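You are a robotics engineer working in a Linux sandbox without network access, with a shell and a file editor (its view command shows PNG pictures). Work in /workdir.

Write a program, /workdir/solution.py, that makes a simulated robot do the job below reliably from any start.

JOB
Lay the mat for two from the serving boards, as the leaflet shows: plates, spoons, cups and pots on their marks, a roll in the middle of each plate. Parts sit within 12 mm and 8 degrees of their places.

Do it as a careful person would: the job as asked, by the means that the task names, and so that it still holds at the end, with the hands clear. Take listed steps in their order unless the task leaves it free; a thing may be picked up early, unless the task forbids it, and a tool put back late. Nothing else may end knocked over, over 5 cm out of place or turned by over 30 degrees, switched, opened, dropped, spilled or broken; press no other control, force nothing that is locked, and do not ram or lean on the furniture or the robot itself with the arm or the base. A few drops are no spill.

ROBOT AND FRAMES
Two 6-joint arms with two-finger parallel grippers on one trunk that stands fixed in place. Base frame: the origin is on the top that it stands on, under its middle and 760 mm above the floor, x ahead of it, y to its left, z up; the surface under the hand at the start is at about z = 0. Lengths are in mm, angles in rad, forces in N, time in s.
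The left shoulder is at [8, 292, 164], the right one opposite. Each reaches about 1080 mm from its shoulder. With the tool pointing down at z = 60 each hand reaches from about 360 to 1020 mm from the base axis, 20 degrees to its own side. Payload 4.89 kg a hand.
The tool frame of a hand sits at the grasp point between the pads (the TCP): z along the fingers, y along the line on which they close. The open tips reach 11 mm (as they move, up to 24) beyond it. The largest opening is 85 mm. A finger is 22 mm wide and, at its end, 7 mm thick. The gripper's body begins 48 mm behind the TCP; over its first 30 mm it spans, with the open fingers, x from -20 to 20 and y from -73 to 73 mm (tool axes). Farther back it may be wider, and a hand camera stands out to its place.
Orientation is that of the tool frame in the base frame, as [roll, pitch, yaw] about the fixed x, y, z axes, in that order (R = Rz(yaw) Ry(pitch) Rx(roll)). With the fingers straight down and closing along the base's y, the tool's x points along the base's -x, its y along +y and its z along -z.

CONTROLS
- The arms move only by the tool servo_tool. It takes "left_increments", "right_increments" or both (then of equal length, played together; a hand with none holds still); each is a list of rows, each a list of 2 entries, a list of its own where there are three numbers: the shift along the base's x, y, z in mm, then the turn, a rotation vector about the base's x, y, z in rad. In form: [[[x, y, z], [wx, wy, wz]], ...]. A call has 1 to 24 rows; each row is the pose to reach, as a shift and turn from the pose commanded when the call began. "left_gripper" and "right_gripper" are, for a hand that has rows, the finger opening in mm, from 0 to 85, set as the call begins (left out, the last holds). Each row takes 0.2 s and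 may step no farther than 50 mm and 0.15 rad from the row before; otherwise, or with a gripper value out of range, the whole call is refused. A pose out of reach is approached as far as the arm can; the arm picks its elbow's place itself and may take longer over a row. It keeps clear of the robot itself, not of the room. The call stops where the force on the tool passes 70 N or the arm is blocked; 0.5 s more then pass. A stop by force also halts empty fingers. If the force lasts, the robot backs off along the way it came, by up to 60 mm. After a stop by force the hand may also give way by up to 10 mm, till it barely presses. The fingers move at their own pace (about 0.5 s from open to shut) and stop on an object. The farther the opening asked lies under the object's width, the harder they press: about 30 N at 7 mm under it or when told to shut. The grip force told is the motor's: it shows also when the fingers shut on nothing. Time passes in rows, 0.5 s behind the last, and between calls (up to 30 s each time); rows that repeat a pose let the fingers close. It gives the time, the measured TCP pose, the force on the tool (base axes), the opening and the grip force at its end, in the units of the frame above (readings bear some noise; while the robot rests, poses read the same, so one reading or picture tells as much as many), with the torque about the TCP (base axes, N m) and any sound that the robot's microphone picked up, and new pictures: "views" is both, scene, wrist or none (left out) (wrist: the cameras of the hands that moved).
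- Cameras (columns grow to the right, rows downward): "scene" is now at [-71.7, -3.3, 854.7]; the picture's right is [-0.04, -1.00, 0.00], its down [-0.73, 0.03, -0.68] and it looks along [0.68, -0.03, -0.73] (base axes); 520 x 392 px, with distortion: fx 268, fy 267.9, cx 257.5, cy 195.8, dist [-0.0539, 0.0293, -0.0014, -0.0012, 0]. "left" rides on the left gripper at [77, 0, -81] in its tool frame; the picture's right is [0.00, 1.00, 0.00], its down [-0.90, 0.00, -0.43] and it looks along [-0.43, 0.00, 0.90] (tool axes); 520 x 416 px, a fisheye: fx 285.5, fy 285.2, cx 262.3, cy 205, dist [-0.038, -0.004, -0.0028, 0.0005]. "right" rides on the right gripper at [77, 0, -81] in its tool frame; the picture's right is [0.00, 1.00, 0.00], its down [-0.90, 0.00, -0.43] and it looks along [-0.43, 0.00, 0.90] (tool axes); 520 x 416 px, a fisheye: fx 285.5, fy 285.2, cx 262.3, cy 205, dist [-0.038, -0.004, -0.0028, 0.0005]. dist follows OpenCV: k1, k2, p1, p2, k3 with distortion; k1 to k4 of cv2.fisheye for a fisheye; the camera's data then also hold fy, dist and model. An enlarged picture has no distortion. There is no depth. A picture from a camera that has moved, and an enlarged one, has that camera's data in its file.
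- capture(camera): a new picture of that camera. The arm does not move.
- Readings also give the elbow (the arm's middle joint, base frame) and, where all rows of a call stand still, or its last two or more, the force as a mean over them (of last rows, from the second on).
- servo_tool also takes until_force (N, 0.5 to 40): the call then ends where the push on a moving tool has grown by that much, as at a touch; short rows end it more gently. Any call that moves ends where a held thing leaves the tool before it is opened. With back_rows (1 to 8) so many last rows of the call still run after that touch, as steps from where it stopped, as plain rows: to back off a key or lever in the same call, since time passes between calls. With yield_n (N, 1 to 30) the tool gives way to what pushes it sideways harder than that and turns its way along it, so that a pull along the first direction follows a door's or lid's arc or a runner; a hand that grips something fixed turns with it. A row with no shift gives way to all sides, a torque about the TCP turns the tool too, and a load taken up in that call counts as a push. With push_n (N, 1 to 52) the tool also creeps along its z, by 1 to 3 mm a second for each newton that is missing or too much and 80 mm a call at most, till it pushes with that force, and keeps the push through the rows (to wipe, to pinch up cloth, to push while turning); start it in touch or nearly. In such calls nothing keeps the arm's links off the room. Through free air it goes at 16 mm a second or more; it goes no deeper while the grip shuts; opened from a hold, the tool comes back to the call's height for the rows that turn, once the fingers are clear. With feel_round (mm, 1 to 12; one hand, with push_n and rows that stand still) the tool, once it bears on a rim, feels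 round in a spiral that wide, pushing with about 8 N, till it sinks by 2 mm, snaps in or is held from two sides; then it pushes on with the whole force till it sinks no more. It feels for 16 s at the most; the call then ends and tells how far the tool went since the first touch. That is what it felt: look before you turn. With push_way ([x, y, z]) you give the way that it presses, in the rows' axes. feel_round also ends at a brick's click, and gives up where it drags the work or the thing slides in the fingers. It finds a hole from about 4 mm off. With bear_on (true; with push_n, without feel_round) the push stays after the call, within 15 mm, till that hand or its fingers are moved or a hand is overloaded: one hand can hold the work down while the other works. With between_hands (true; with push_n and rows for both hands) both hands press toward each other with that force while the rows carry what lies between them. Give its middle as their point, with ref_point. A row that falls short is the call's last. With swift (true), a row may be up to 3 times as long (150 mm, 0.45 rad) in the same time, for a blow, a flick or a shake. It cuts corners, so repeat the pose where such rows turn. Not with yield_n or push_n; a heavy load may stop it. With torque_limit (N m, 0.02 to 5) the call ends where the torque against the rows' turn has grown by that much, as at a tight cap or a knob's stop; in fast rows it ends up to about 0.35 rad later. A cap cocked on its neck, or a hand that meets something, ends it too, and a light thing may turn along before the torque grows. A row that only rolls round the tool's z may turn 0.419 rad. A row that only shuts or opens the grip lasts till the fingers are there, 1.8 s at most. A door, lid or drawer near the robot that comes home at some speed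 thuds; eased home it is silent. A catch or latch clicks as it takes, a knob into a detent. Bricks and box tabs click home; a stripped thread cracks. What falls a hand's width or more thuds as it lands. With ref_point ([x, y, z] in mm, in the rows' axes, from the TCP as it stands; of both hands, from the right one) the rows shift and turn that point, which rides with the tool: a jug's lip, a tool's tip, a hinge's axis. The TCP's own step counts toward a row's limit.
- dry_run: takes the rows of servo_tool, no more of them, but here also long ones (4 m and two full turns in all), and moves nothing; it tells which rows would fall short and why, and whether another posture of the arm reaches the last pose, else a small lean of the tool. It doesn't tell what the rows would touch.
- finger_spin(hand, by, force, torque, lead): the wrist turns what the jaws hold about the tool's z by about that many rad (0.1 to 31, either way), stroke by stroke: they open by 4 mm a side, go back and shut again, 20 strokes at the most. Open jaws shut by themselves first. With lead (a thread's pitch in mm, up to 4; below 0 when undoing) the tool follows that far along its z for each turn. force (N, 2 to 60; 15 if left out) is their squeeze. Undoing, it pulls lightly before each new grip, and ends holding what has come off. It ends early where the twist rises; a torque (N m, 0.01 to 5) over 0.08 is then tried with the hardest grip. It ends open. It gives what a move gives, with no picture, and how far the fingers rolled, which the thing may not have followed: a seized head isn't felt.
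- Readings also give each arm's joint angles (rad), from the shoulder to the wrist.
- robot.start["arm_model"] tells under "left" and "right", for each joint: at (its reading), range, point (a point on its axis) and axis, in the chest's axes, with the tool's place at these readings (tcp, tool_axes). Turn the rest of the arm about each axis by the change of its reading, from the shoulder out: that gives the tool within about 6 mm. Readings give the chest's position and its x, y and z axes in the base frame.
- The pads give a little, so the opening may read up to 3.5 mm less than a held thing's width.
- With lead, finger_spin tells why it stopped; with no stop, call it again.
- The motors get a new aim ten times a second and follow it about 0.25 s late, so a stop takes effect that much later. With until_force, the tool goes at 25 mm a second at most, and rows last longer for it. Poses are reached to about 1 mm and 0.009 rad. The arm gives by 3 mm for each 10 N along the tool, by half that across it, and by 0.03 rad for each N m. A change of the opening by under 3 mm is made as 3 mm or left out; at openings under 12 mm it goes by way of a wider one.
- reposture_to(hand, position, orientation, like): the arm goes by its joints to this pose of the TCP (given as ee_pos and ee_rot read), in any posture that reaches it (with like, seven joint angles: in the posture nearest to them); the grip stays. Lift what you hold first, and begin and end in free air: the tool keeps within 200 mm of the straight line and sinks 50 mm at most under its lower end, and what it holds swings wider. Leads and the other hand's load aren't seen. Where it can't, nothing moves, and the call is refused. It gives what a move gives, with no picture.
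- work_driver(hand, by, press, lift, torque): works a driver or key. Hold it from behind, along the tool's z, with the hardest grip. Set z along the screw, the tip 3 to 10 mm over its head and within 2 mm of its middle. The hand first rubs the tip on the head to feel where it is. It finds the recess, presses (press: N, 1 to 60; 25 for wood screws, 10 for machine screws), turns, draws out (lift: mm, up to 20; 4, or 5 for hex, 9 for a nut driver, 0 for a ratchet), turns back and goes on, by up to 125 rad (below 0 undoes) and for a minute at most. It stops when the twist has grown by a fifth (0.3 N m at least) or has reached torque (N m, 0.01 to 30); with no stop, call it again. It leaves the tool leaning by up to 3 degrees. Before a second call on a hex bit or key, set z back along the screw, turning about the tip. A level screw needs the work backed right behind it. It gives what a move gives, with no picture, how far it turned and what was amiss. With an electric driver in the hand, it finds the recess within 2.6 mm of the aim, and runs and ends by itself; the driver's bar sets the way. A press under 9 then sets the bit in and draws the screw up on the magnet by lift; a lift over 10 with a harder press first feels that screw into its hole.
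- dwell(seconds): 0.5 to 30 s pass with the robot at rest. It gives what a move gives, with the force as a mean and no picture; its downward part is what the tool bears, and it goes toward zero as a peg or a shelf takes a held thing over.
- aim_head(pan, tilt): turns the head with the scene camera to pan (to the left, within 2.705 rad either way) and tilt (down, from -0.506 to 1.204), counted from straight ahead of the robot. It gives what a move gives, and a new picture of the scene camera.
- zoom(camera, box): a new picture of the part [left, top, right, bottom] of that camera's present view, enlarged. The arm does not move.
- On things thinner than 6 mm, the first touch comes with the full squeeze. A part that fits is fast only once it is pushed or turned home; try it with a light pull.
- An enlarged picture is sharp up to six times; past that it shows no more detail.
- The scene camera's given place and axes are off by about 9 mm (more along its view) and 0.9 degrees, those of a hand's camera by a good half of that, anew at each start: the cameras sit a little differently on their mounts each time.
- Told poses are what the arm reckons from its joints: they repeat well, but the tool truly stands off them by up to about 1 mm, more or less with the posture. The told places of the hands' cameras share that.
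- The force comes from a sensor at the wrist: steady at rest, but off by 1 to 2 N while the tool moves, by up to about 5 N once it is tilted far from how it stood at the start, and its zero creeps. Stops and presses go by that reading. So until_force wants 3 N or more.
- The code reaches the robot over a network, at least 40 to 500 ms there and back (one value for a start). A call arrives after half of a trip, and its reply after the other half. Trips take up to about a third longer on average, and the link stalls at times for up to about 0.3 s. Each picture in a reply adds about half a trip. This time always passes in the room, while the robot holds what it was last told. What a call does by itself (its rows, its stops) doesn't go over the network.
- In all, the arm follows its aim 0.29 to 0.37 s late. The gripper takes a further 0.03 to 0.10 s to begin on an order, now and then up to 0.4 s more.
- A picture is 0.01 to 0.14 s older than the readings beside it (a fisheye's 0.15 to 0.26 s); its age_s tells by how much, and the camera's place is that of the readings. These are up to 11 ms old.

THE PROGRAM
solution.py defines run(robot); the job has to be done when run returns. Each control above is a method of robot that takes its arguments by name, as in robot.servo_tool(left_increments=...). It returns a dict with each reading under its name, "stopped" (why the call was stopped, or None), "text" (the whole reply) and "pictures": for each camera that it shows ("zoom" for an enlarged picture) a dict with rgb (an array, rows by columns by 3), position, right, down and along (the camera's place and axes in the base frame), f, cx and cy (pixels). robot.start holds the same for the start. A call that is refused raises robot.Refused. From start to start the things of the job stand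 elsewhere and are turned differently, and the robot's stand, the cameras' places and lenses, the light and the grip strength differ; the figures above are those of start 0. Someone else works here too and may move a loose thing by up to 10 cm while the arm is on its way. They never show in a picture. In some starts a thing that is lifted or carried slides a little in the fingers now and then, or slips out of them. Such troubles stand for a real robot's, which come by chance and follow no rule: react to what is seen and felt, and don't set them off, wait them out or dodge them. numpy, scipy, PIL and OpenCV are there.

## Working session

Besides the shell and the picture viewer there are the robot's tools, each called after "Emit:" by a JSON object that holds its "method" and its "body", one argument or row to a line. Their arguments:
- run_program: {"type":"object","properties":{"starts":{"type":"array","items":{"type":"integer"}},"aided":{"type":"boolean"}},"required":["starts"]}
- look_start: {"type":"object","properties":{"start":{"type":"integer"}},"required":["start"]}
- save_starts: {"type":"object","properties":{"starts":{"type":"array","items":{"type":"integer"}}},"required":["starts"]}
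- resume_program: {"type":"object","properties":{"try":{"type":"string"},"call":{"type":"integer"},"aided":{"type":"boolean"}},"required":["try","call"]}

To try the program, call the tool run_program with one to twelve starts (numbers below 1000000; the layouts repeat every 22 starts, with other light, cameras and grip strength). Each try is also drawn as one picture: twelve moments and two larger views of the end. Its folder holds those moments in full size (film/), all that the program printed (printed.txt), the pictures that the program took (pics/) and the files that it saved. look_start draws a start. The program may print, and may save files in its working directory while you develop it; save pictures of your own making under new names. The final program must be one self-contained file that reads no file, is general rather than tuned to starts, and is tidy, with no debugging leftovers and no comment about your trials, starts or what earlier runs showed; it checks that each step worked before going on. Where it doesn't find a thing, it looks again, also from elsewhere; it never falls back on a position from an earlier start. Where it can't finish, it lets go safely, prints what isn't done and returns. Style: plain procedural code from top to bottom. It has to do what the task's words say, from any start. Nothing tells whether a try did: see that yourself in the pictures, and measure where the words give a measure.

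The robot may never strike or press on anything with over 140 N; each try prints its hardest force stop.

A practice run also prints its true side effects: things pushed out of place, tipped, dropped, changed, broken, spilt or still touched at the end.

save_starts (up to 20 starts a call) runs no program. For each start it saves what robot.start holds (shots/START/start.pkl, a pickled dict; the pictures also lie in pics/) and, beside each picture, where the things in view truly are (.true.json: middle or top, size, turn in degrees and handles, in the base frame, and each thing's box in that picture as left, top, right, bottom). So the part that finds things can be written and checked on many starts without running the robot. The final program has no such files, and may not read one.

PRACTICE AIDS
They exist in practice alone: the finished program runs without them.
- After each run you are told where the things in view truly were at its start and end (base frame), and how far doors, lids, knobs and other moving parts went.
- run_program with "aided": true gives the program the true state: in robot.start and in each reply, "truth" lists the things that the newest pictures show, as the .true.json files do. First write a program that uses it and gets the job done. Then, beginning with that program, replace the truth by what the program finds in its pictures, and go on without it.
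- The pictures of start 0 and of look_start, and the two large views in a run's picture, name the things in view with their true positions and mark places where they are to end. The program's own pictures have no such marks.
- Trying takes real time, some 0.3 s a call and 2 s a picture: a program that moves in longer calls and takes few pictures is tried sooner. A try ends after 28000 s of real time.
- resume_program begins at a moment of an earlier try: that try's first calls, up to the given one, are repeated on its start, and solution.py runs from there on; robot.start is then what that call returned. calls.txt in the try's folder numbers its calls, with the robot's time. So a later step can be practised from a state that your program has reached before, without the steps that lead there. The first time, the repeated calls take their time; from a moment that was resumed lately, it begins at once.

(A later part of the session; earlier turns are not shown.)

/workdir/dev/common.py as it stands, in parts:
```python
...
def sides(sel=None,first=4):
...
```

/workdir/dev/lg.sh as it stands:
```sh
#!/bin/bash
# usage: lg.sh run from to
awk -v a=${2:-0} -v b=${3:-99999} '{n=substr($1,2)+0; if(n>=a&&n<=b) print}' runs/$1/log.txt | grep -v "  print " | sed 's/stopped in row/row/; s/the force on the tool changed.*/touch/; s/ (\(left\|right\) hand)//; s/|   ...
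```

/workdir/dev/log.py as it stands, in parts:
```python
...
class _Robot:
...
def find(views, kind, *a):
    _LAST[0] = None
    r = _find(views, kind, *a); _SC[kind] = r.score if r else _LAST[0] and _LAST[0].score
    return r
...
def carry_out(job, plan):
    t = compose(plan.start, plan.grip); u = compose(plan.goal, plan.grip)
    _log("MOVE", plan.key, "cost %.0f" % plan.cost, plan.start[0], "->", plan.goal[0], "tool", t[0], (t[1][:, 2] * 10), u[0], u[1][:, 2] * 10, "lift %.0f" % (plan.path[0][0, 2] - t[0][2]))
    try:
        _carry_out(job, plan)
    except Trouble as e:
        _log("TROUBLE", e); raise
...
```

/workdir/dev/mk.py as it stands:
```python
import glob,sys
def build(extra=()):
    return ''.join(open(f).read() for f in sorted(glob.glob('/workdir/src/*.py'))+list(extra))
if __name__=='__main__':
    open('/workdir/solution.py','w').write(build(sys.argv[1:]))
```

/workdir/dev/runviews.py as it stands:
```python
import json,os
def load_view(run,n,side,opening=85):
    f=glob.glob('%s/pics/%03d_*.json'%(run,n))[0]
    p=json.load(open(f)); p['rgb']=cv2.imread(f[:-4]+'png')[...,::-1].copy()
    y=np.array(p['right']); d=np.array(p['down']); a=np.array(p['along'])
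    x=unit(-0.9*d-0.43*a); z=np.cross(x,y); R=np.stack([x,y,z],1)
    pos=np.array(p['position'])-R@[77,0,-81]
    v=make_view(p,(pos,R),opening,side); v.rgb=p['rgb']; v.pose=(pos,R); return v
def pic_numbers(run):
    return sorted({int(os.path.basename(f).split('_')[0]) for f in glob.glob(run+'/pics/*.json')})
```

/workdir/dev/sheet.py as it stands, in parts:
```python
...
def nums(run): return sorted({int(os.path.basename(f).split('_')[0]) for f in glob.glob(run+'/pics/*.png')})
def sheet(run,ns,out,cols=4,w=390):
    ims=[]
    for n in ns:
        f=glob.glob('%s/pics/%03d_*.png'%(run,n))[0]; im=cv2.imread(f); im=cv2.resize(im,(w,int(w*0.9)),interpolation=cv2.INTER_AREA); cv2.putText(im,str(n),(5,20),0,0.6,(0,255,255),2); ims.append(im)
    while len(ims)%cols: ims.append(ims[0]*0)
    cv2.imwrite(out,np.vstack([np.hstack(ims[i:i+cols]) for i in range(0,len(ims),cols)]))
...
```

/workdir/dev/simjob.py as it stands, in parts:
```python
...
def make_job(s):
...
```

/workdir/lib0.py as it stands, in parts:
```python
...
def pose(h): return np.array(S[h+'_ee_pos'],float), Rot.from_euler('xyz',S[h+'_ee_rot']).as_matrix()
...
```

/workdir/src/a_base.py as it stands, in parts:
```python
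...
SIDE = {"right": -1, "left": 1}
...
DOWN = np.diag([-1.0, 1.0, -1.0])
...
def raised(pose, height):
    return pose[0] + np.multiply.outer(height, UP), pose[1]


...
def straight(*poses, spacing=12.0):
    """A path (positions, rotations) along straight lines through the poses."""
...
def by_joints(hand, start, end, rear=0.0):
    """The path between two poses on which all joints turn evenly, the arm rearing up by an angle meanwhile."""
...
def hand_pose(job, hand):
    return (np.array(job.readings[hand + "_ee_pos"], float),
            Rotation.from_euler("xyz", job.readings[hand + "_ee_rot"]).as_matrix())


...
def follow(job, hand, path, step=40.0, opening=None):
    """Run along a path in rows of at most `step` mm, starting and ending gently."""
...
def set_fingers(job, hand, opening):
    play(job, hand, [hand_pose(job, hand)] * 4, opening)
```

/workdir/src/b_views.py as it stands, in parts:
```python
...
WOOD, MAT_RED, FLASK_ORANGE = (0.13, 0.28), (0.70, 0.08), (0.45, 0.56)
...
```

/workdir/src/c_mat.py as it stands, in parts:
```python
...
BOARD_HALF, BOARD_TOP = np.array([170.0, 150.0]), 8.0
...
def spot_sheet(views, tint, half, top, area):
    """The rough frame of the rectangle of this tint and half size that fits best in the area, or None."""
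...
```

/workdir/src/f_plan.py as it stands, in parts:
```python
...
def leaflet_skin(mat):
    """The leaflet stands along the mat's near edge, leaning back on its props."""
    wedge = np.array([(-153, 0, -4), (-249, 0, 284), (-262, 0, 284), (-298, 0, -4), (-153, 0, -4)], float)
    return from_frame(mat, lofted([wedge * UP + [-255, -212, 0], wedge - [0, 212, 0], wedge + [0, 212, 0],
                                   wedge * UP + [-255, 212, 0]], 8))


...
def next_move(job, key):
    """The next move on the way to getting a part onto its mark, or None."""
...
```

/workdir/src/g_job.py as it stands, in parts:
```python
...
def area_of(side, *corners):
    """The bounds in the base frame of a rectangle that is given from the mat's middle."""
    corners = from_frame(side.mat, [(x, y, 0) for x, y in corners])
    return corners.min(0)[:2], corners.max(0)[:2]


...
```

```bash
cd /workdir && dev/lg.sh 019_start8 38 260 | grep -v "^\[[0-9]*\]  \(spoon\|cup\|salt\|tooth\|roll\)" | head -90
```

```text
[38]   locate left 31.6s clock 91.5 board [740.  329.9   8.  0. ] flask 1980
[38]  plate  [688.3 363.5  21.5] yaw -0.0 tilt 0 sc 0.30  err [-1.7  0.5 -0.5] yaw 0.0 tilt 0
[38] MOVE ('right', 'plate') cost 97 [ 673.1 -644.1   21.5] -> [ 785.1 -322.4   17.5] tool [ 596.  -721.2   39.3] [ 5.4  5.4 -6.4] [ 708.1 -399.5   35.3] [ 5.4  5.4 
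[40]  servo r 11 uf 3.5 pos [ 572.  -745.3   77.9] F [ 0.6 -1.7 -0.2] w 23.9 ff 0.1 
[41]  close look True [0.8 1.8 1.1] 0.36
[42]  servo r 15 uf 3.5 pos [ 596.3 -721.2   39.5] F [ 0.4 -2.1 -0.3] w 23.9 ff 0.1 
[43]  servo r 4 uf None pos [ 596.6 -721.7   41.3] F [ 0.3 -1.4  3.6] w 16.0 ff 37.1 
[44]  holds False 2.5 31.9 [ 0.6 -1.3 -2.1] [ 9. 23. 17.]
[44]  holds False 2.5 31.9 [ 0.6 -1.3 -2.1] [ 9. 23. 17.]
[45]  servo r 4 uf None pos [ 595.7 -720.5  236.6] F [ 0.6 -1.4 -0.3] w 23.9 ff 0.0 
[46] TROUBLE the plate slipped out
[74]   locate right 6.2s clock 185.7 board [ 723.7 -608.5  8.  0. ] flask 0
[74]  plate  [ 633.2 -682.8   21.5] yaw -0.0 tilt 0 sc 0.38  err [-1.8 -0.8 -0.5] yaw 0.0 tilt 0
[74] MOVE ('right', 'plate') cost 100 [ 633.2 -682.8   21.5] -> [ 785.1 -322.4   17.5] tool [ 578.7 -777.2   39.3] [ 3.8  6.6 -6.4] [ 708.1 -399.5   35.3] [ 5.4  5.4
[76]  servo r 11 uf 3.5 pos [ 562.  -806.5   78.1] F [ 0.5 -1.8  0.2] w 23.6 ff 0.1 
[77]  close look True [0.2 2.3 1.3] 0.39
[78]  servo r 15 uf 3.5 pos [ 578.1 -777.9   39.4] F [ 0.6 -1.5 -0.2] w 23.6 ff 0.0 
[79]  servo r 4 uf None pos [ 579.1 -777.5   40.7] F [ 1.1 -2.2  4.9] w 14.4 ff 36.5 
[82]  servo r 24 uf 20 pos [ 725.5 -382.4  112.1] F [-1.7 -3.3  6.9] w 3.6 ff 33.0 
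[83]  servo r 19 uf 20 pos [ 708.  -399.1   34.4] F [ 1.3 -3.4  6.5] w 14.8 ff 36.7 
[84]  servo r 4 uf None pos [ 708.9 -398.7   35.4] F [ 0.5 -1.4 -0.8] w 24.3 ff 0.0 
[99]   locate right 3.1s clock 251.9 board [ 723.7 -612.5  8.  0. ] flask 0
[99]  plate  [ 781.5 -323.5   17.5] yaw -0.0 tilt 0 sc 0.54 ON err [-1.5 -0.5 -0.5] yaw 0.0 tilt 0
[99] MOVE ('left', 'plate') cost 54 [688.3 363.5  21.5] -> [785.3 -21.9  17.5] tool [611.3 286.4  39.3] [ 5.4  5.4 -6.4] [730.8  72.5  35.3] [ 3.8 -6.6 -6.4] lift 12
[101]  servo l 11 uf 3.5 pos [587.3 261.9  78.4] F [ 1.2  0.9 -3.1] w 24.3 ff 0.1 
[102]  close look True [-0.4  0.1  1.1] 0.37
[103]  servo l 15 uf 3.5 pos [611.2 286.6  39.3] F [ 1.5  0.2 -3.1] w 24.3 ff 0.1 
[104]  servo l 4 uf None pos [611.7 286.6  40.5] F [ 2.3  1.4 -1.1] w 16.0 ff 36.8 
[105]  servo l 14 uf None pos [610.5 285.9 163. ] F [ 1.5  1.5 -6. ] w 2.5 ff 31.9 
[105]  holds False 2.5 31.9 [ 1.5  1.5 -6. ] [ 4. -8. -2.]
[105]  holds False 2.5 31.9 [ 1.5  1.5 -6. ] [ 4. -8. -2.]
[106]  servo l 4 uf None pos [610.5 285.8 162.8] F [ 0.9  0.8 -4.4] w 23.9 ff 0.2 
[107]  servo l 11 uf None pos [586.4 262.4 252.6] F [ 1.3  0.6 -3.9] w 23.9 ff 0.1 
[107] TROUBLE the plate slipped out
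[135]   locate left 5.2s clock 318.2 board [740.  329.9   8.  0. ] flask 1980
[135]  plate  [664.4 340.3  21.5] yaw -0.0 tilt 0 sc 0.31  err [-1.6  1.3 -0.5] yaw 0.0 tilt 0
[135] MOVE ('left', 'plate') cost 68 [664.4 340.3  21.5] -> [785.3 -21.9  17.5] tool [718.9 434.7  39.3] [-3.8 -6.6 -6.4] [730.8  72.5  35.3] [ 3.8 -6.6 -6.4] lift 1
[137]  servo l 11 uf 3.5 pos [736.3 464.6  77.9] F [-0.5 -1.3  1.2] w 23.9 ff 0.1 
[138]  close look True [0.9 0.4 0.1] 0.30
[139]  servo l 15 uf 3.5 pos [719.2 434.3  40. ] F [-0.5  0.3  1.4] w 23.9 ff 0.1 
[140]  servo l 4 uf None pos [718.1 434.1  41. ] F [-1.9 -0.6  5.2] w 14.8 ff 36.4 
[141]  holds False 2.1 32.0 [-0.1 -0.8 -1.6] [22. -9. -1.]
[141]  holds False 2.1 32.0 [-0.1 -0.8 -1.6] [22. -9. -1.]
[142]  servo l 4 uf None pos [720.3 435.5 197.5] F [ 0.  -0.5  0.6] w 23.9 ff 0.1 
[143] TROUBLE the plate slipped out
[171]   locate left 5.3s clock 387.3 board [740.  329.9   8.  0. ] flask 1980
[171]  plate  [682.2 371.8  21.5] yaw 0.0 tilt 0 sc 0.32  err [-1.8  0.8 -0.5] yaw 0.0 tilt 0
[171] MOVE ('left', 'plate') cost 52 [682.2 371.8  21.5] -> [785.3 -21.9  17.5] tool [605.1 294.7  39.3] [ 5.4  5.4 -6.4] [730.8  72.5  35.3] [ 3.8 -6.6 -6.4] lift 1
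[173]  servo l 11 uf 3.5 pos [580.6 270.9  78.1] F [ 1.9  0.8 -3.1] w 24.3 ff 0.1 
[174]  close look True [-0.7 -0.4  1. ] 0.38
[175]  servo l 15 uf 3.5 pos [605.2 294.6  39. ] F [ 1.5  0.4 -3.2] w 24.3 ff 0.0 
[176]  servo l 4 uf None pos [605.6 294.6  40.6] F [3.5 1.5 0.2] w 15.2 ff 36.6 
[177]  servo l 14 uf None pos [604.6 294.7 162.9] F [ 1.3  0.  -5.8] w 5.1 ff 34.8 
[179]  servo l 24 uf 20 pos [734.1  67.6  66. ] F [-0.7 -0.3  4.6] w 10.4 ff 36.8 
[180]  servo l 7 uf 20 pos [730.4  72.5  34.8] F [-2.   0.2  5.2] w 15.6 ff 36.3 
[181]  servo l 4 uf None pos [730.6  72.1  32.4] F [0.2 1.  1.7] w 23.6 ff 0.0 
[197]   locate left 3.2s clock 451.5 board [740.  329.9   8.  0. ] flask 1980
[197]  plate  [783.4 -18.8  17.5] yaw -60.0 tilt 0 sc 0.55 ON err [-1.6  0.2 -0.5] yaw 0.0 tilt 0
[197] MOVE ('right', 'spoon') cost 49 [ 704.8 -485.6   14.6] -> [ 798.2 -176.7   12.5] tool [ 704.8 -485.6   35.2] [  0.   0. -10.] [ 798.2 -176.7   33.1] [  0.   0.
[199]  servo r 11 uf 3.5 pos [ 704.5 -486.3   79.6] F [0.  0.3 0.9] w 21.7 ff 0.0 
[200]  close look True [-0.7 -0.1  1.9] 0.38
[201]  servo r 13 uf 3.5 pos [ 704.6 -485.2   35.6] F [0.1 1.  0.8] w 21.7 ff 0.0 
[202]  servo r 4 uf None pos [ 704.6 -485.2   35.6] F [0.4 1.  0.8] w 8.4 ff 36.3 
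[205]  servo r 18 uf 3.5 pos [ 797.9 -176.7   31.5] F [-0.2  0.5  0.9] w 8.4 ff 37.3 | row 18: touch
[206]  servo r 4 uf None pos [ 797.9 -176.7   31.5] F [0.  0.5 0.7] w 16.7 ff 0.1 
[221]   locate right 5.9s clock 504.0 board [ 723.7 -608.5  8.  0. ] flask 0
[221]  plate  [ 781.4 -323.5   17.5] yaw -0.0 tilt 0 sc 0.53 ON err [-1.6 -0.5 -0.5] yaw 0.0 tilt 0
[221] MOVE ('left', 'spoon') cost 67 [703.6 196.5  14.6] -> [798.2 124.3  12.5] tool [703.6 196.5  35.2] [  0.   0. -10.] [798.2 124.3  33. ] [  0.   0. -10.] lift 4
[223]  servo l 11 uf 3.5 pos [703.8 196.2  80.1] F [1.7 0.  0. ] w 22.0 ff 0.0 
[224]  close look True [-0.7 -0.5  0.4] 0.28
[225]  servo l 13 uf 3.5 pos [703.4 196.8  34.7] F [ 1.8 -0.3  0.1] w 22.0 ff 0.2 
[226]  servo l 4 uf None pos [703.4 196.8  34.7] F [ 1.6 -0.1  0.2] w 8.4 ff 36.5 
[230]  servo l 9 uf 3.5 pos [798.4 123.6  30.6] F [0.8 0.7 0.8] w 8.4 ff 37.0 | row 9: touch
[231]  servo l 4 uf None pos [798.4 123.6  30.6] F [1.2 0.7 0.3] w 16.7 ff 0.0 
[247]   locate left 5.6s clock 564.4 board [740.  329.9   8.  0. ] flask 1980
[247]  plate  [783.6 -18.7  17.5] yaw -60.0 tilt 0 sc 0.54 ON err [-1.4  0.3 -0.5] yaw 0.0 tilt 0
[247] MOVE ('right', 'cup') cost 32 [ 850.8 -479.8   43.3] -> [ 651.  -176.8   40. ] tool [ 850.8 -479.8   59.3] [-1.9  1.6 -9.7] [ 651.  -176.8   56. ] [-2.4  0.6 -
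[249]  servo r 6 uf 3.5 pos [ 850.4 -479.5  104.6] F [-0.3  0.   0.9] w 73.9 ff 0.1 
[250]  close look True [-0.5  2.2 -1.2] 0.23
[251]  servo r 13 uf 3.5 pos [ 851.  -479.8   59. ] F [-0.5  0.6  0.5] w 73.9 ff 0.0 
[252]  servo r 4 uf None pos [ 851.  -479.8   59. ] F [-0.4  0.2  0.6] w 54.0 ff 31.4 
[255]  servo r 14 uf 3.5 pos [ 652.  -177.1   51.4] F [-0.7  0.3  1.3] w 53.6 ff 29.3 | row 14: touch
[256]  servo r 4 uf None pos [ 652.1 -177.1   51.3] F [-0.7  0.4  0.7] w 66.3 ff 0.2 
```

```bash
cd /workdir && grep -n "TROUBLE\|MOVE" runs/019_start7/log.txt | cut -c1-130
```

```text
17:[38] MOVE ('right', 'spoon') cost 70 [ 722.9 -324.    13.8] -> [753.9 -74.7  12.5] tool [ 722.9 -324.    35.2] [  0.   0. -10.]
31:[62] MOVE ('right', 'plate') cost 66 [ 674.4 -543.1   21.5] -> [ 785.4 -222.7   17.5] tool [ 646.2 -648.3   39.3] [ 2.   7.4 -6
34:[66] TROUBLE the plate is not where it was seen
42:[94] MOVE ('right', 'plate') cost 64 [ 696.3 -493.6   21.5] -> [ 785.4 -222.7   17.5] tool [ 642.3 -587.2   37.3] [ 4.2  7.3 -5
58:[119] MOVE ('left', 'plate') cost 62 [688.4 462.1  21.5] -> [784.8  76.7  17.5] tool [611.4 385.   39.3] [ 5.4  5.4 -6.4] [730.
67:[128] TROUBLE the plate slipped out
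75:[157] MOVE ('left', 'plate') cost 46 [760.2 117.5  17.5] -> [784.8  76.7  17.5] tool [683.2 194.5  35.3] [ 5.4 -5.4 -6.4] [730.
90:[184] MOVE ('right', 'spoon') cost 50 [753.8 -75.   10.8] -> [798.4 -77.   12.5] tool [753.8 -75.   31.2] [  0.   0. -10.] [798
104:[210] MOVE ('left', 'spoon') cost 42 [719.4 303.7  13.7] -> [797.9 222.9  12.5] tool [719.4 303.7  35.2] [  0.   0. -10.] [797
118:[234] MOVE ('right', 'cup') cost 31 [ 882.2 -370.3   43.6] -> [651.2 -77.1  40. ] tool [ 882.2 -370.3   59.6] [-1.8  1.7 -9.7]
132:[259] MOVE ('left', 'cup') cost 26 [903.3 306.5  43. ] -> [650.7 222.7  40. ] tool [903.3 306.5  59. ] [  0.   0. -10.] [650.7
146:[285] MOVE ('left', 'toothpick pot') cost 52 [858.7 513.5  44.7] -> [640.6  -1.7  41. ] tool [858.7 513.5  60.7] [-1.9  1.6 -9
160:[310] MOVE ('right', 'salt pot') cost 36 [ 849.4 -547.    45.7] -> [ 641.2 -318.    41. ] tool [ 849.4 -547.    61.7] [ 0.2  2
174:[334] MOVE ('right', 'roll') cost 47 [ 854.3 -481.    29. ] -> [ 785.2 -224.3   26.5] tool [ 854.3 -481.    36. ] [  0.   0. -
185:[346] TROUBLE the right hand was held up on its way (stopped in row 2 (right hand): the held thing left the tool; the commande
193:[374] MOVE ('right', 'roll') cost 47 [ 854.3 -481.6   28.6] -> [ 785.3 -224.2   26.5] tool [ 854.3 -481.6   35.6] [  0.   0. -
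210:[401] MOVE ('left', 'roll') cost 47 [916.8 432.7  24.7] -> [784.   77.8  26.5] tool [916.8 432.7  31.8] [  0.   0. -10.] [784.
227:[428] MOVE ('left', 'roll') cost 61 [783.6  74.7  26.2] -> [784.   77.8  26.5] tool [783.6  74.7  33.2] [  0.   0. -10.] [784.
```

```bash
cd /workdir && cat > solution.py <<'E'
def run(robot):
    s=robot.start
    print(s["right_width"], s["right_force"], s["right_wrist_torque"], s["right_finger_force"])
    robot.capture(camera="right")
    r=robot.aim_head(pan=-0.7,tilt=0.7)
    robot.zoom(camera="scene",box=[160,90,400,270])
    r=robot.dwell(seconds=3)
    print(r["right_width"], r["right_force"], r["right_wrist_torque"], r["right_finger_force"])
    r=robot.servo_tool(left_increments=[[[0,0,0],[0,0,0]]]*5,left_gripper=0)
    print("empty left", r["left_width"], r["left_finger_force"])
E
sed -n 42,46p runs/019_start8/calls.txt; grep -h " w [0-2]\.[0-9] " runs/*/log.txt | cut -c1-140 | head -20
```

```text
42 132.0 s servo_tool
43 133.7 s servo_tool
44 138.0 s servo_tool
45 139.7 s servo_tool
46 142.7 s servo_tool
[142]     servo l 18 uf None pos [779.8 357.6  80.5] F [0.9 0.  0.6] w 0.0 | stopped in row 8 (left hand): the held thing left the tool; the
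[105]     servo l 14 uf None pos [610.5 285.9 163. ] F [ 1.5  1.5 -6. ] w 2.5 ff 31.9 |  []
```

Emit:
{"method": "resume_program", "body": {
  "try": "019_start8",
  "call": 44,
  "aided": true
}}

```text
start 8: the program ran to its end; ended at 146 s after 5 calls; force stops 0; side effects: place plate is still touched; picture: runs/020_start8/film.png
truly, at the start (base frame, mm): dinner plate middle [675.0, -643.0, 22.0], turned 90.0 degrees; table spoon middle [705.0, -485.0, 16.0], turned 180.0 degrees; steel cup middle [853.0, -478.0, 44.0], turned -171.0 degrees; bread roll middle [850.0, -731.0, 28.0], turned 89.0 degrees; salt pot middle [887.0, -653.0, 45.0], turned -98.0 degrees; dinner plate middle [690.0, 363.0, 22.0], turned 90.0 degrees; table spoon middle [705.0, 196.0, 16.0], turned -5.0 degrees; steel cup middle [893.0, 201.0, 44.0], turned -180.0 degrees; bread roll middle [866.0, 347.0, 28.0], turned -16.0 degrees; toothpick pot middle [858.0, 472.0, 45.0], turned -11.0 degrees; table laying leaflet middle [535.0, -140.0, 143.0], turned 90.0 degrees; toothpick tube middle [263.0, -311.0, 11.0], turned -44.0 degrees; lid middle [249.0, -326.0, 11.0], turned -44.0 degrees; bag of snacks middle [296.0, -196.0, 32.0]; printed table mat middle [760.0, -140.0, 2.0], turned 90.0 degrees; bag of rolls middle [253.0, -20.0, 30.0]
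truly, at the end (base frame, mm): dinner plate middle [657.0, -660.0, 160.0], turned 96.0 degrees; table spoon middle [705.0, -485.0, 16.0], turned 180.0 degrees; steel cup middle [853.0, -478.0, 44.0], turned -171.0 degrees; bread roll middle [850.0, -731.0, 28.0], turned 89.0 degrees; salt pot middle [887.0, -653.0, 45.0], turned -98.0 degrees; dinner plate middle [690.0, 363.0, 22.0], turned 90.0 degrees; table spoon middle [705.0, 196.0, 16.0], turned -5.0 degrees; steel cup middle [893.0, 201.0, 44.0], turned -180.0 degrees; bread roll middle [866.0, 347.0, 28.0], turned -16.0 degrees; toothpick pot middle [858.0, 472.0, 45.0], turned -11.0 degrees; left serving board middle [725.0, -610.0, 4.0], turned 90.0 degrees; red cloth middle [408.0, -751.0, 13.0], its own corners [[357.0, -620.0, 3.0], [331.0, -769.0, 6.0], [351.0, -842.0, 23.0], [466.0, -649.0, 21.0]], 51% lying open; orange flask middle [600.0, 555.0, 124.0], turned -90.0 degrees; right serving board middle [740.0, 330.0, 4.0], turned 90.0 degrees; spoon middle [426.0, -975.0, 8.0], turned 90.0 degrees; drinking bottle middle [570.0, 685.0, 117.0], turned -90.0 degrees
2.5 [0.6, -1.3, -2.1] [0.09, 0.23, 0.17] 31.9
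2.5 [0.2, -1.4, -2.4] [0.12, 0.17, 0.14] 32.5
empty left 0.0 30.2
```

```bash
cd /workdir && ls runs/020_start8/pics runs/020_start8/film; python - <<'E'
import cv2,glob,numpy as np
fs=sorted(glob.glob('/workdir/runs/020_start8/pics/*.png'))[-3:]
cv2.imwrite('/workdir/v/sheet.png',np.hstack([cv2.resize(cv2.imread(f),(520,400)) for f in fs]))
E
```

```text
runs/020_start8/film:
00_0s.png
01_7s.png
02_21s.png
03_27s.png
04_33s.png
05_65s.png
06_80s.png
07_85s.png
08_92s.png
09_125s.png
10_140s.png
11_146s.png

runs/020_start8/pics:
058_right.json
058_right.png
059_scene.json
059_scene.png
060_zoom.json
060_zoom.png
```

View /workdir/v/sheet.png

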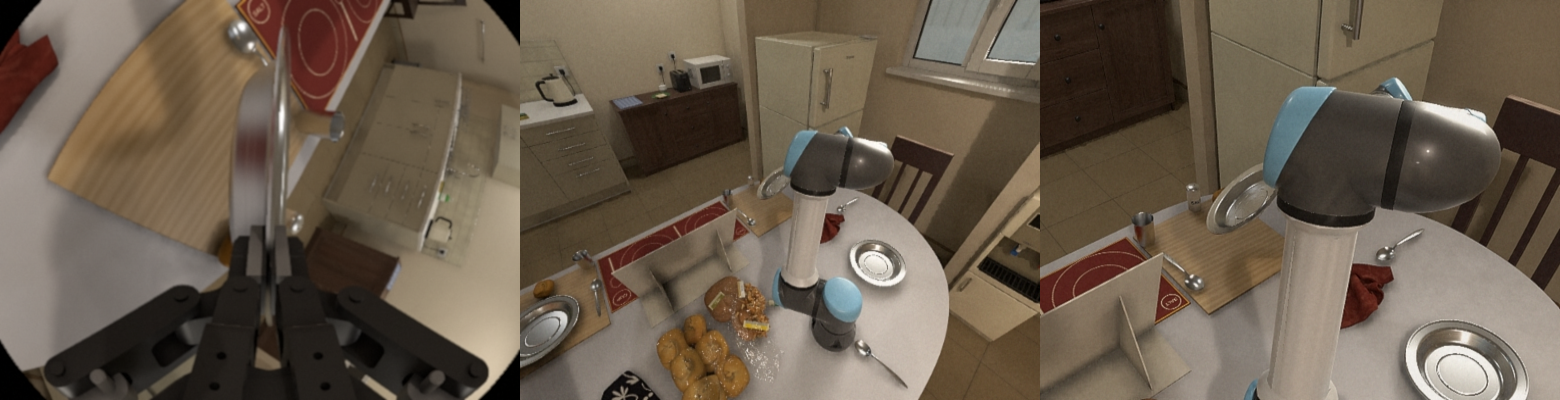

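```bash
cd /workdir && dev/lg.sh 019_start7 119 130 | grep -v "^\[[0-9]*\]  \(spoon\|cup\|salt\|tooth\|roll\)"; dev/lg.sh 019_start7 334 470 | grep -v "^\[[0-9]*\]  \(spoon\|cup\|salt\|tooth\|plate\)\|locate\| w 60\.\| w 56\.\| w 72\.\| w 59\.9"
```

```text
[119]   locate right 3.1s clock 313.2 board [ 724.  -508.8  8.  0. ] flask 0
[119]  plate  [ 785.1 -225.6   17.5] yaw 0.0 tilt 0 sc 0.52 ON err [-0.9 -0.6 -0.5] yaw 0.0 tilt 0
[119] MOVE ('left', 'plate') cost 62 [688.4 462.1  21.5] -> [784.8  76.7  17.5] tool [611.4 385.   39.3] [ 5.4  5.4 -6.4] [730.4 171.1  35.3] [ 3.8 -6.6 -6.4] lift 1
[120]  servo l 15 uf None pos [586.6 361.1 140.3] F [-2.9 -1.   3.7] w 23.6 ff 0.0 
[121]  servo l 11 uf 3.5 pos [586.9 360.6  78.1] F [-3.7 -1.1  3.6] w 23.6 ff 0.0 
[122]  close look True [0.  0.3 1.1] 0.34
[123]  servo l 15 uf 3.5 pos [611.7 384.8  39.3] F [-3.2 -1.6  3.1] w 23.6 ff 0.0 
[124]  servo l 4 uf None pos [611.9 384.9  39.9] F [-2.8 -1.7  4.6] w 16.0 ff 24.8 
[126]  holds False 2.3 20.0 [-0.3  0.6 -0.4] [14. 11. -8.]
[126]  holds False 2.3 20.0 [-0.3  0.6 -0.4] [14. 11. -8.]
[127]  servo l 4 uf None pos [729.7 171.5 164.4] F [-1.   0.9  0.2] w 23.9 ff 0.1 
[128] TROUBLE the plate slipped out
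[334]  roll  [ 854.3 -481.  29. ] yaw -179.9 tilt 0 sc 0.51  err [-0.7 -1.   1. ] yaw 0.1 tilt 0
[334] MOVE ('right', 'roll') cost 47 [ 854.3 -481.  29. ] -> [ 785.2 -224.3   26.5] tool [ 854.3 -481.  36. ] [  0.   0. -10.] [ 785.2 -224.3   33.5] [  0.   0. -10.
[337]  close look True [ 0.3  0.4 -1.2] 0.46
[341]  servo r 4 uf None pos [ 854.4 -481.  35.8] F [1.1 0.  0.7] w 52.4 ff 0.9 
[342]  servo r 4 uf None pos [ 854.4 -480.9   35.5] F [0.6 0.7 0.2] w 50.4 ff 6.5 | row 4: the held thing left the tool; the comma []
[343]  servo r 9 uf None pos [ 854.3 -481.  46.7] F [ 0.9  0.  -1.2] w 49.7 ff 4.7 | row 2: the held thing left the tool; the comma []
[344]  servo r 3 uf 3.5 pos [ 854.4 -480.8   39.4] F [ 1.2  0.1 -0.4] w 48.8 ff 1.8 | row 3: touch
[345]  servo r 4 uf None pos [ 854.4 -480.8   39.1] F [ 0.8  0.2 -0.2] w 62.5 ff 0.1 
[346] TROUBLE the right hand was held up on its way (row 2: the held thing left the tool; the commanded pose is now the measured one)
[374]  roll  [ 854.3 -481.6   28.6] yaw 179.7 tilt 0 sc 0.50  err [-0.7 -0.6  0.6] yaw -0.3 tilt 0
[374] MOVE ('right', 'roll') cost 47 [ 854.3 -481.6   28.6] -> [ 785.3 -224.2   26.5] tool [ 854.3 -481.6   35.6] [  0.   0. -10.] [ 785.3 -224.2   33.5] [  0.   0. 
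[377]  close look True [ 0.4  0.6 -0.7] 0.45
[381]  servo r 4 uf None pos [ 854.3 -481.8   36.1] F [ 1.  -0.2  0.5] w 52.4 ff 0.9 
[382]  servo r 4 uf None pos [ 854.3 -481.8   35.8] F [ 1.2 -0.1  0.2] w 50.0 ff 7.1 | row 4: the held thing left the tool; the comma []
[385]  servo r 12 uf 3.5 pos [ 784.6 -224.4   34.1] F [ 1.7 -0.4  0.8] w 48.1 ff 2.4 
[386]  servo r 4 uf None pos [ 785.4 -224.5   33.9] F [1.1 0.2 0.1] w 62.5 ff 0.1 
[401]  roll  [ 783.7 -226.6   27.9] yaw 88.8 tilt 0 sc 0.58 ON err [-0.3 -1.6  0.9] yaw -1.2 tilt 0
[401] MOVE ('left', 'roll') cost 47 [916.8 432.7  24.7] -> [784.   77.8  26.5] tool [916.8 432.7  31.8] [  0.   0. -10.] [784.   77.8  33.6] [  0.   0. -10.] lift 72
[404]  close look True [ 0.1 -0.6  1. ] 0.45
[408]  servo l 4 uf None pos [917.3 432.7  31.8] F [-1.4  0.8  0.3] w 52.4 ff 0.6 | row 4: the held thing left the tool; the comman []
[409]  servo l 4 uf None pos [917.4 432.6  32.7] F [-0.6  0.4  2.6] w 47.2 ff 3.8 
[412]  servo l 12 uf 3.5 pos [784.   77.2  33.7] F [-1.4  0.5  0.4] w 46.8 ff 2.6 
[413]  servo l 4 uf None pos [784.   77.1  33.6] F [-1.2  0.3  0.1] w 62.5 ff 0.0 
[428]  roll  [783.6  74.7  26.2] yaw -89.7 tilt 0 sc 0.50  err [-1.4 -1.3 -0.8] yaw 0.3 tilt 0
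[428] MOVE ('left', 'roll') cost 61 [783.6  74.7  26.2] -> [784.   77.8  26.5] tool [783.6  74.7  33.2] [  0.   0. -10.] [784.   77.8  33.5] [  0.   0. -10.] lift 45
[431]  close look True [-0.4 -1.3  0.6] 0.47
[435]  servo l 4 uf None pos [783.1  74.4  33.4] F [-1.1 -0.1  0.5] w 52.4 ff 0.6 | row 4: the held thing left the tool; the comman []
[436]  servo l 4 uf None pos [783.2  74.3  34.4] F [-1.1  0.   2.6] w 48.1 ff 2.6 
[440]  servo l 8 uf 3.5 pos [784.8  78.5  34.3] F [-1.3 -0.1  2. ] w 48.1 ff 3.0 
[441]  servo l 4 uf None pos [784.8  78.7  33. ] F [-1.   0.1  0.5] w 62.5 ff 0.1 
[456]  roll  [784.3  76.6  26. ] yaw 90.8 tilt 0 sc 0.48 ON err [-0.7 -1.4 -1. ] yaw 0.8 tilt 0
[470]  roll  [ 783.8 -226.6   27.7] yaw 89.2 tilt 0 sc 0.56 ON err [-0.2 -1.6  0.7] yaw -0.8 tilt 0
```

```bash
cd /workdir && cat dev/common.py | head -40; cat > dev/replay.py <<'E'
# offline access to the surveys of a logged run
import sys,glob,pickle,time,resource
sys.path.insert(0,'/workdir/dev')
from mk import build
exec(build())
exec(open('/workdir/dev/runviews.py').read())
np.set_printoptions(precision=1,suppress=True,linewidth=200)
KIND = {'dinner plate': 'plate', 'table spoon': 'spoon', 'steel cup': 'cup', 'salt pot': 'salt pot', 'toothpick pot': 'toothpick pot', 'bread roll': 'roll'}
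def surveys(run): return pickle.load(open('/workdir/runs/%s/surveys.pkl'%run,'rb'))
def side_of(S):
    d=S['side']; return SimpleNamespace(leaflet=leaflet_skin(d['mat']),flask=np.zeros((0,3)),failed=[],surveyed=0,**d)
def views_of(run,S,side=None):
    side=side or side_of(S); nums=pic_numbers('/workdir/runs/'+run)
    return [load_view('/workdir/runs/'+run,nums[i],side) for i in S['pics']]
def area_for(S):
    return area_of(side_of(S),(-320,-SIDE[S['hand']]*150),(180,SIDE[S['hand']]*800))
def rss(): return resource.getrusage(resource.RUSAGE_SELF).ru_maxrss//1024
E
cat > dev/t_mem.py <<'E'
exec(open('/workdir/dev/replay.py').read())
print('import',rss())
S=surveys('019_start13')[0]; side=side_of(S); views=views_of('019_start13',S); area=area_for(S)
print('views',len(views),rss())
spot_sheet(views,WOOD,BOARD_HALF,BOARD_TOP,area); print('board',rss())
for k in ['plate','spoon','cup','salt pot','roll']:
    t=time.process_time(); r=find(views,k,area,None,[]); print(k,r.pose[0],'%.2f'%r.score,rss(),'%.1fs'%(time.process_time()-t))
t=time.process_time(); r=find(views,'toothpick pot',area,None,[]); print(r,rss(),'%.1fs'%(time.process_time()-t))
E
python dev/t_mem.py
```

```text
import sys,pickle,glob,time; sys.path.insert(0,'/workdir/dev')
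from mk import build
exec(compile(build(),'sol','exec'))
np.set_printoptions(precision=2,suppress=True,linewidth=200)
CAL=pickle.load(open('/workdir/dev/cal.pkl','rb'))
KIND={'dinner plate':'plate','table spoon':'spoon','steel cup':'cup','salt pot':'salt pot','toothpick pot':'toothpick pot','bread roll':'roll'}
def sides(sel=None,first=4):
    for r in sorted(glob.glob('/workdir/runs/01[34]_*')):
        if sel and not any(r.endswith('start%d'%s) for s in sel): continue
        pics,tr=pickle.load(open(r+'/data.pkl','rb'))
        for h,ps in (('right',pics[:10]),('left',pics[10:])):
            m,c,tab,red=CAL[r,h]
            eye=SimpleNamespace(correction=c,white=(red-[0.70,0.08]).astype(np.float32),leaflet=leaflet_skin(m))
            vs=[]
            for p in ps[first:]:
                v=make_view(p,p['tcp'],85,eye); v.rgb=p['rgb']; vs.append(v)
            T=[dict(t,kind=KIND[t['name']]) for t in tr if t['name'] in KIND and (t['centre'][1]-m[1])*SIDE[h]>0 and t['centre'][0]>500]
            yield r.split('start')[1],h,m,vs,T,tr
import 95
views 8 201
board 201
plate [ 675.  -541.9   21.2] 0.52 529 3.2s
spoon [ 642.5 -333.5   11.5] 0.37 642 8.4s
cup [ 876.5 -366.5   43.1] 0.27 642 3.2s
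salt pot [ 772.4 -373.4   46. ] 0.40 642 2.5s
roll [ 854.4 -479.5   29.4] 0.47 642 2.3s
None 642 7.1s
```

```bash
cd /workdir && cat > solution.py <<'E'
def run(robot):
    def sq(w,n=4):
        r=robot.servo_tool(right_increments=[[[0,0,0],[0,0,0]]]*n,right_gripper=w)
        print(w,"t",r["clock"],"w",r["right_width"],"ff",r["right_finger_force"],r["right_force"],(r["stopped"] or "")[:60])
    def dw():
        r=robot.dwell(seconds=0.5)
        print("   dwell t",r["clock"],"w",r["right_width"],"ff",r["right_finger_force"])
    for w in (56,52,48,45,42,39,36,30,24):
        sq(w); dw()
    sq(72)
    robot.servo_tool(right_increments=[[[0,0,20*i],[0,0,0]] for i in range(1,5)])
    robot.capture(camera="right")
E
sed -n 336,343p runs/019_start7/calls.txt
```

```text
336 832.0 s servo_tool
337 832.3 s capture
338 835.9 s servo_tool
339 837.8 s servo_tool
340 839.4 s servo_tool
341 841.1 s servo_tool
342 842.7 s servo_tool
343 843.8 s servo_tool
```

Emit:
{"method": "resume_program", "body": {
  "try": "019_start7",
  "call": 338,
  "aided": true
}}

```text
start 7: the program ran to its end; ended at 868 s after 21 calls; force stops 0; side effects: place roll broken; picture: runs/021_start7/film.png
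truly, at the start (base frame, mm): dinner plate middle [675.0, -543.0, 22.0], turned 90.0 degrees; table spoon middle [724.0, -324.0, 14.0], turned -68.0 degrees; steel cup middle [883.0, -368.0, 44.0], turned -157.0 degrees; bread roll middle [855.0, -480.0, 28.0], turned 180.0 degrees; salt pot middle [850.0, -546.0, 45.0], turned 175.0 degrees; dinner plate middle [690.0, 463.0, 22.0], turned 90.0 degrees; table spoon middle [720.0, 305.0, 16.0], turned 180.0 degrees; steel cup middle [906.0, 308.0, 44.0], turned -113.0 degrees; bread roll middle [919.0, 434.0, 27.0], turned 13.0 degrees; toothpick pot middle [860.0, 515.0, 45.0], turned 53.0 degrees; table laying leaflet middle [535.0, -40.0, 143.0], turned 90.0 degrees; printed table mat middle [760.0, -40.0, 2.0], turned 90.0 degrees; left serving board middle [725.0, -510.0, 4.0], turned 90.0 degrees; right serving board middle [740.0, 430.0, 4.0], turned 90.0 degrees
truly, at the end (base frame, mm): dinner plate middle [786.0, -225.0, 18.0], turned 107.0 degrees; table spoon middle [799.0, -77.0, 12.0], turned -180.0 degrees; steel cup middle [651.0, -77.0, 40.0], turned -127.0 degrees; bread roll middle [855.0, -481.0, 28.0], turned -180.0 degrees; salt pot middle [642.0, -317.0, 41.0], turned -166.0 degrees; dinner plate middle [784.0, 80.0, 18.0], turned -29.0 degrees; table spoon middle [799.0, 223.0, 12.0], turned 179.0 degrees; steel cup middle [651.0, 221.0, 40.0], turned -125.0 degrees; bread roll middle [919.0, 434.0, 27.0], turned 13.0 degrees; toothpick pot middle [641.0, -2.0, 41.0], turned 33.0 degrees; left serving board middle [725.0, -510.0, 4.0], turned 90.0 degrees; orange flask middle [600.0, 655.0, 124.0], turned -90.0 degrees; right serving board middle [740.0, 430.0, 4.0], turned 90.0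 degrees
56 t 837.8 w 56.0 ff 0.1 [0.9, 0.0, 0.2] 
   dwell t 839.0 w 56.0 ff 0.0
52 t 840.7 w 52.4 ff 0.7 [0.9, 0.1, 0.8] 
   dwell t 842.0 w 52.4 ff 0.9
48 t 843.5 w 50.4 ff 0.4 [0.6, -0.3, 0.1] stopped in row 4 (right hand): the held thing left the tool;
   dwell t 844.8 w 48.4 ff 2.2
45 t 846.5 w 47.2 ff 3.6 [1.1, 0.6, 0.6] stopped in row 4 (right hand): the held thing left the tool;
   dwell t 847.9 w 46.4 ff 1.6
42 t 849.9 w 43.6 ff 4.5 [1.4, 0.0, 0.3] stopped in row 4 (right hand): the held thing left the tool;
   dwell t 851.1 w 42.8 ff 2.7
39 t 853.0 w 41.9 ff 6.0 [0.5, -0.5, 0.4] stopped in row 4 (right hand): the held thing left the tool;
   dwell t 854.3 w 40.0 ff 3.3
36 t 856.2 w 38.0 ff 5.5 [0.4, -0.4, 2.6] 
   dwell t 857.5 w 38.0 ff 5.7
30 t 859.4 w 33.7 ff 10.4 [0.4, 0.0, 2.4] 
   dwell t 860.7 w 33.7 ff 9.7
24 t 862.5 w 28.4 ff 12.9 [0.9, 0.1, 2.6] 
   dwell t 863.8 w 28.4 ff 12.7
72 t 865.9 w 72.0 ff 0.0 [1.3, 0.1, -0.4]
```

```bash
cd /workdir && for r in runs/018_* runs/019_*; do echo -n "$r "; grep -h " w 8\.[0-9] ff" $r/log.txt | head -1 | sed 's/.* w /w /' | cut -c1-16; done; cat > dev/quick.py <<'E'

# ---- quick practice on known layouts (development only)
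import os, pickle
START=int(os.getcwd().split('start')[-1]) if 'start' in os.getcwd() else 0
LAY=pickle.load(open('/workdir/dev/layouts.pkl','rb'))
KIND=_KIND
exec(''.join(open('/workdir/dev/simjob.py').readlines()[2:]))
def quick_job(robot):
    job=make_job(START%22); job.robot=_Robot(robot); job.readings=dict(robot.start); job.sightings={}
    for hand in SIDE:
        job.sides[hand].correction=np.zeros(6); job.sides[hand].white=np.zeros(2,np.float32)
        pose = hand_pose(job, hand)
        follow(job, hand, straight(pose, raised(pose, 380 - pose[0][2])))
    for hand in SIDE:
        follow(job, hand, by_joints(hand, hand_pose(job, hand), (np.array([600, SIDE[hand] * 260, 380.0]), DOWN)), opening=85)
    return job
E
cat > dev/x_roll.py <<'E'
def still_there(job,key): return True
W={}
def squeeze_part(job,key):
    hand=key[0]
    for w in (58,W[hand],W[hand]):
        set_fingers(job,hand,w)
        print(' ',hand,w,job.readings[hand+'_width'],job.readings[hand+'_finger_force'],bool(job.readings['stopped']))
    return True
def run(robot):
    job=quick_job(robot)
    W.update(zip(SIDE,{17:(42,38),7:(42,38),10:(44,40),13:(44,40)}[START]))
    for hand in SIDE:
        try:
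            carry_out(job,next_move(job,(hand,'roll')))
        except Trouble as e: print(e)
E
python -c "
import pickle; print(list(pickle.load(open('dev/layouts.pkl','rb'))))"; python dev/mk.py dev/log.py dev/quick.py dev/x_roll.py
```

```text
runs/018_start10 w 8.4 ff 37.7 | 
runs/019_start13 w 8.8 ff 23.2 | 
runs/019_start17 w 8.5 ff 42.8 | 
runs/019_start2 w 8.4 ff 37.0 | 
runs/019_start5 w 8.3 ff 35.5 | 
runs/019_start6 runs/019_start7 w 8.5 ff 24.6 | 
runs/019_start8 w 8.4 ff 36.3 | 
runs/019_start9 w 8.8 ff 34.8 | 
[0, 2, 5, 6, 7, 8, 9, 10, 11, 12, 13, 14, 15, 16, 17, 18, 19, 20, 21, 22, 26]
```

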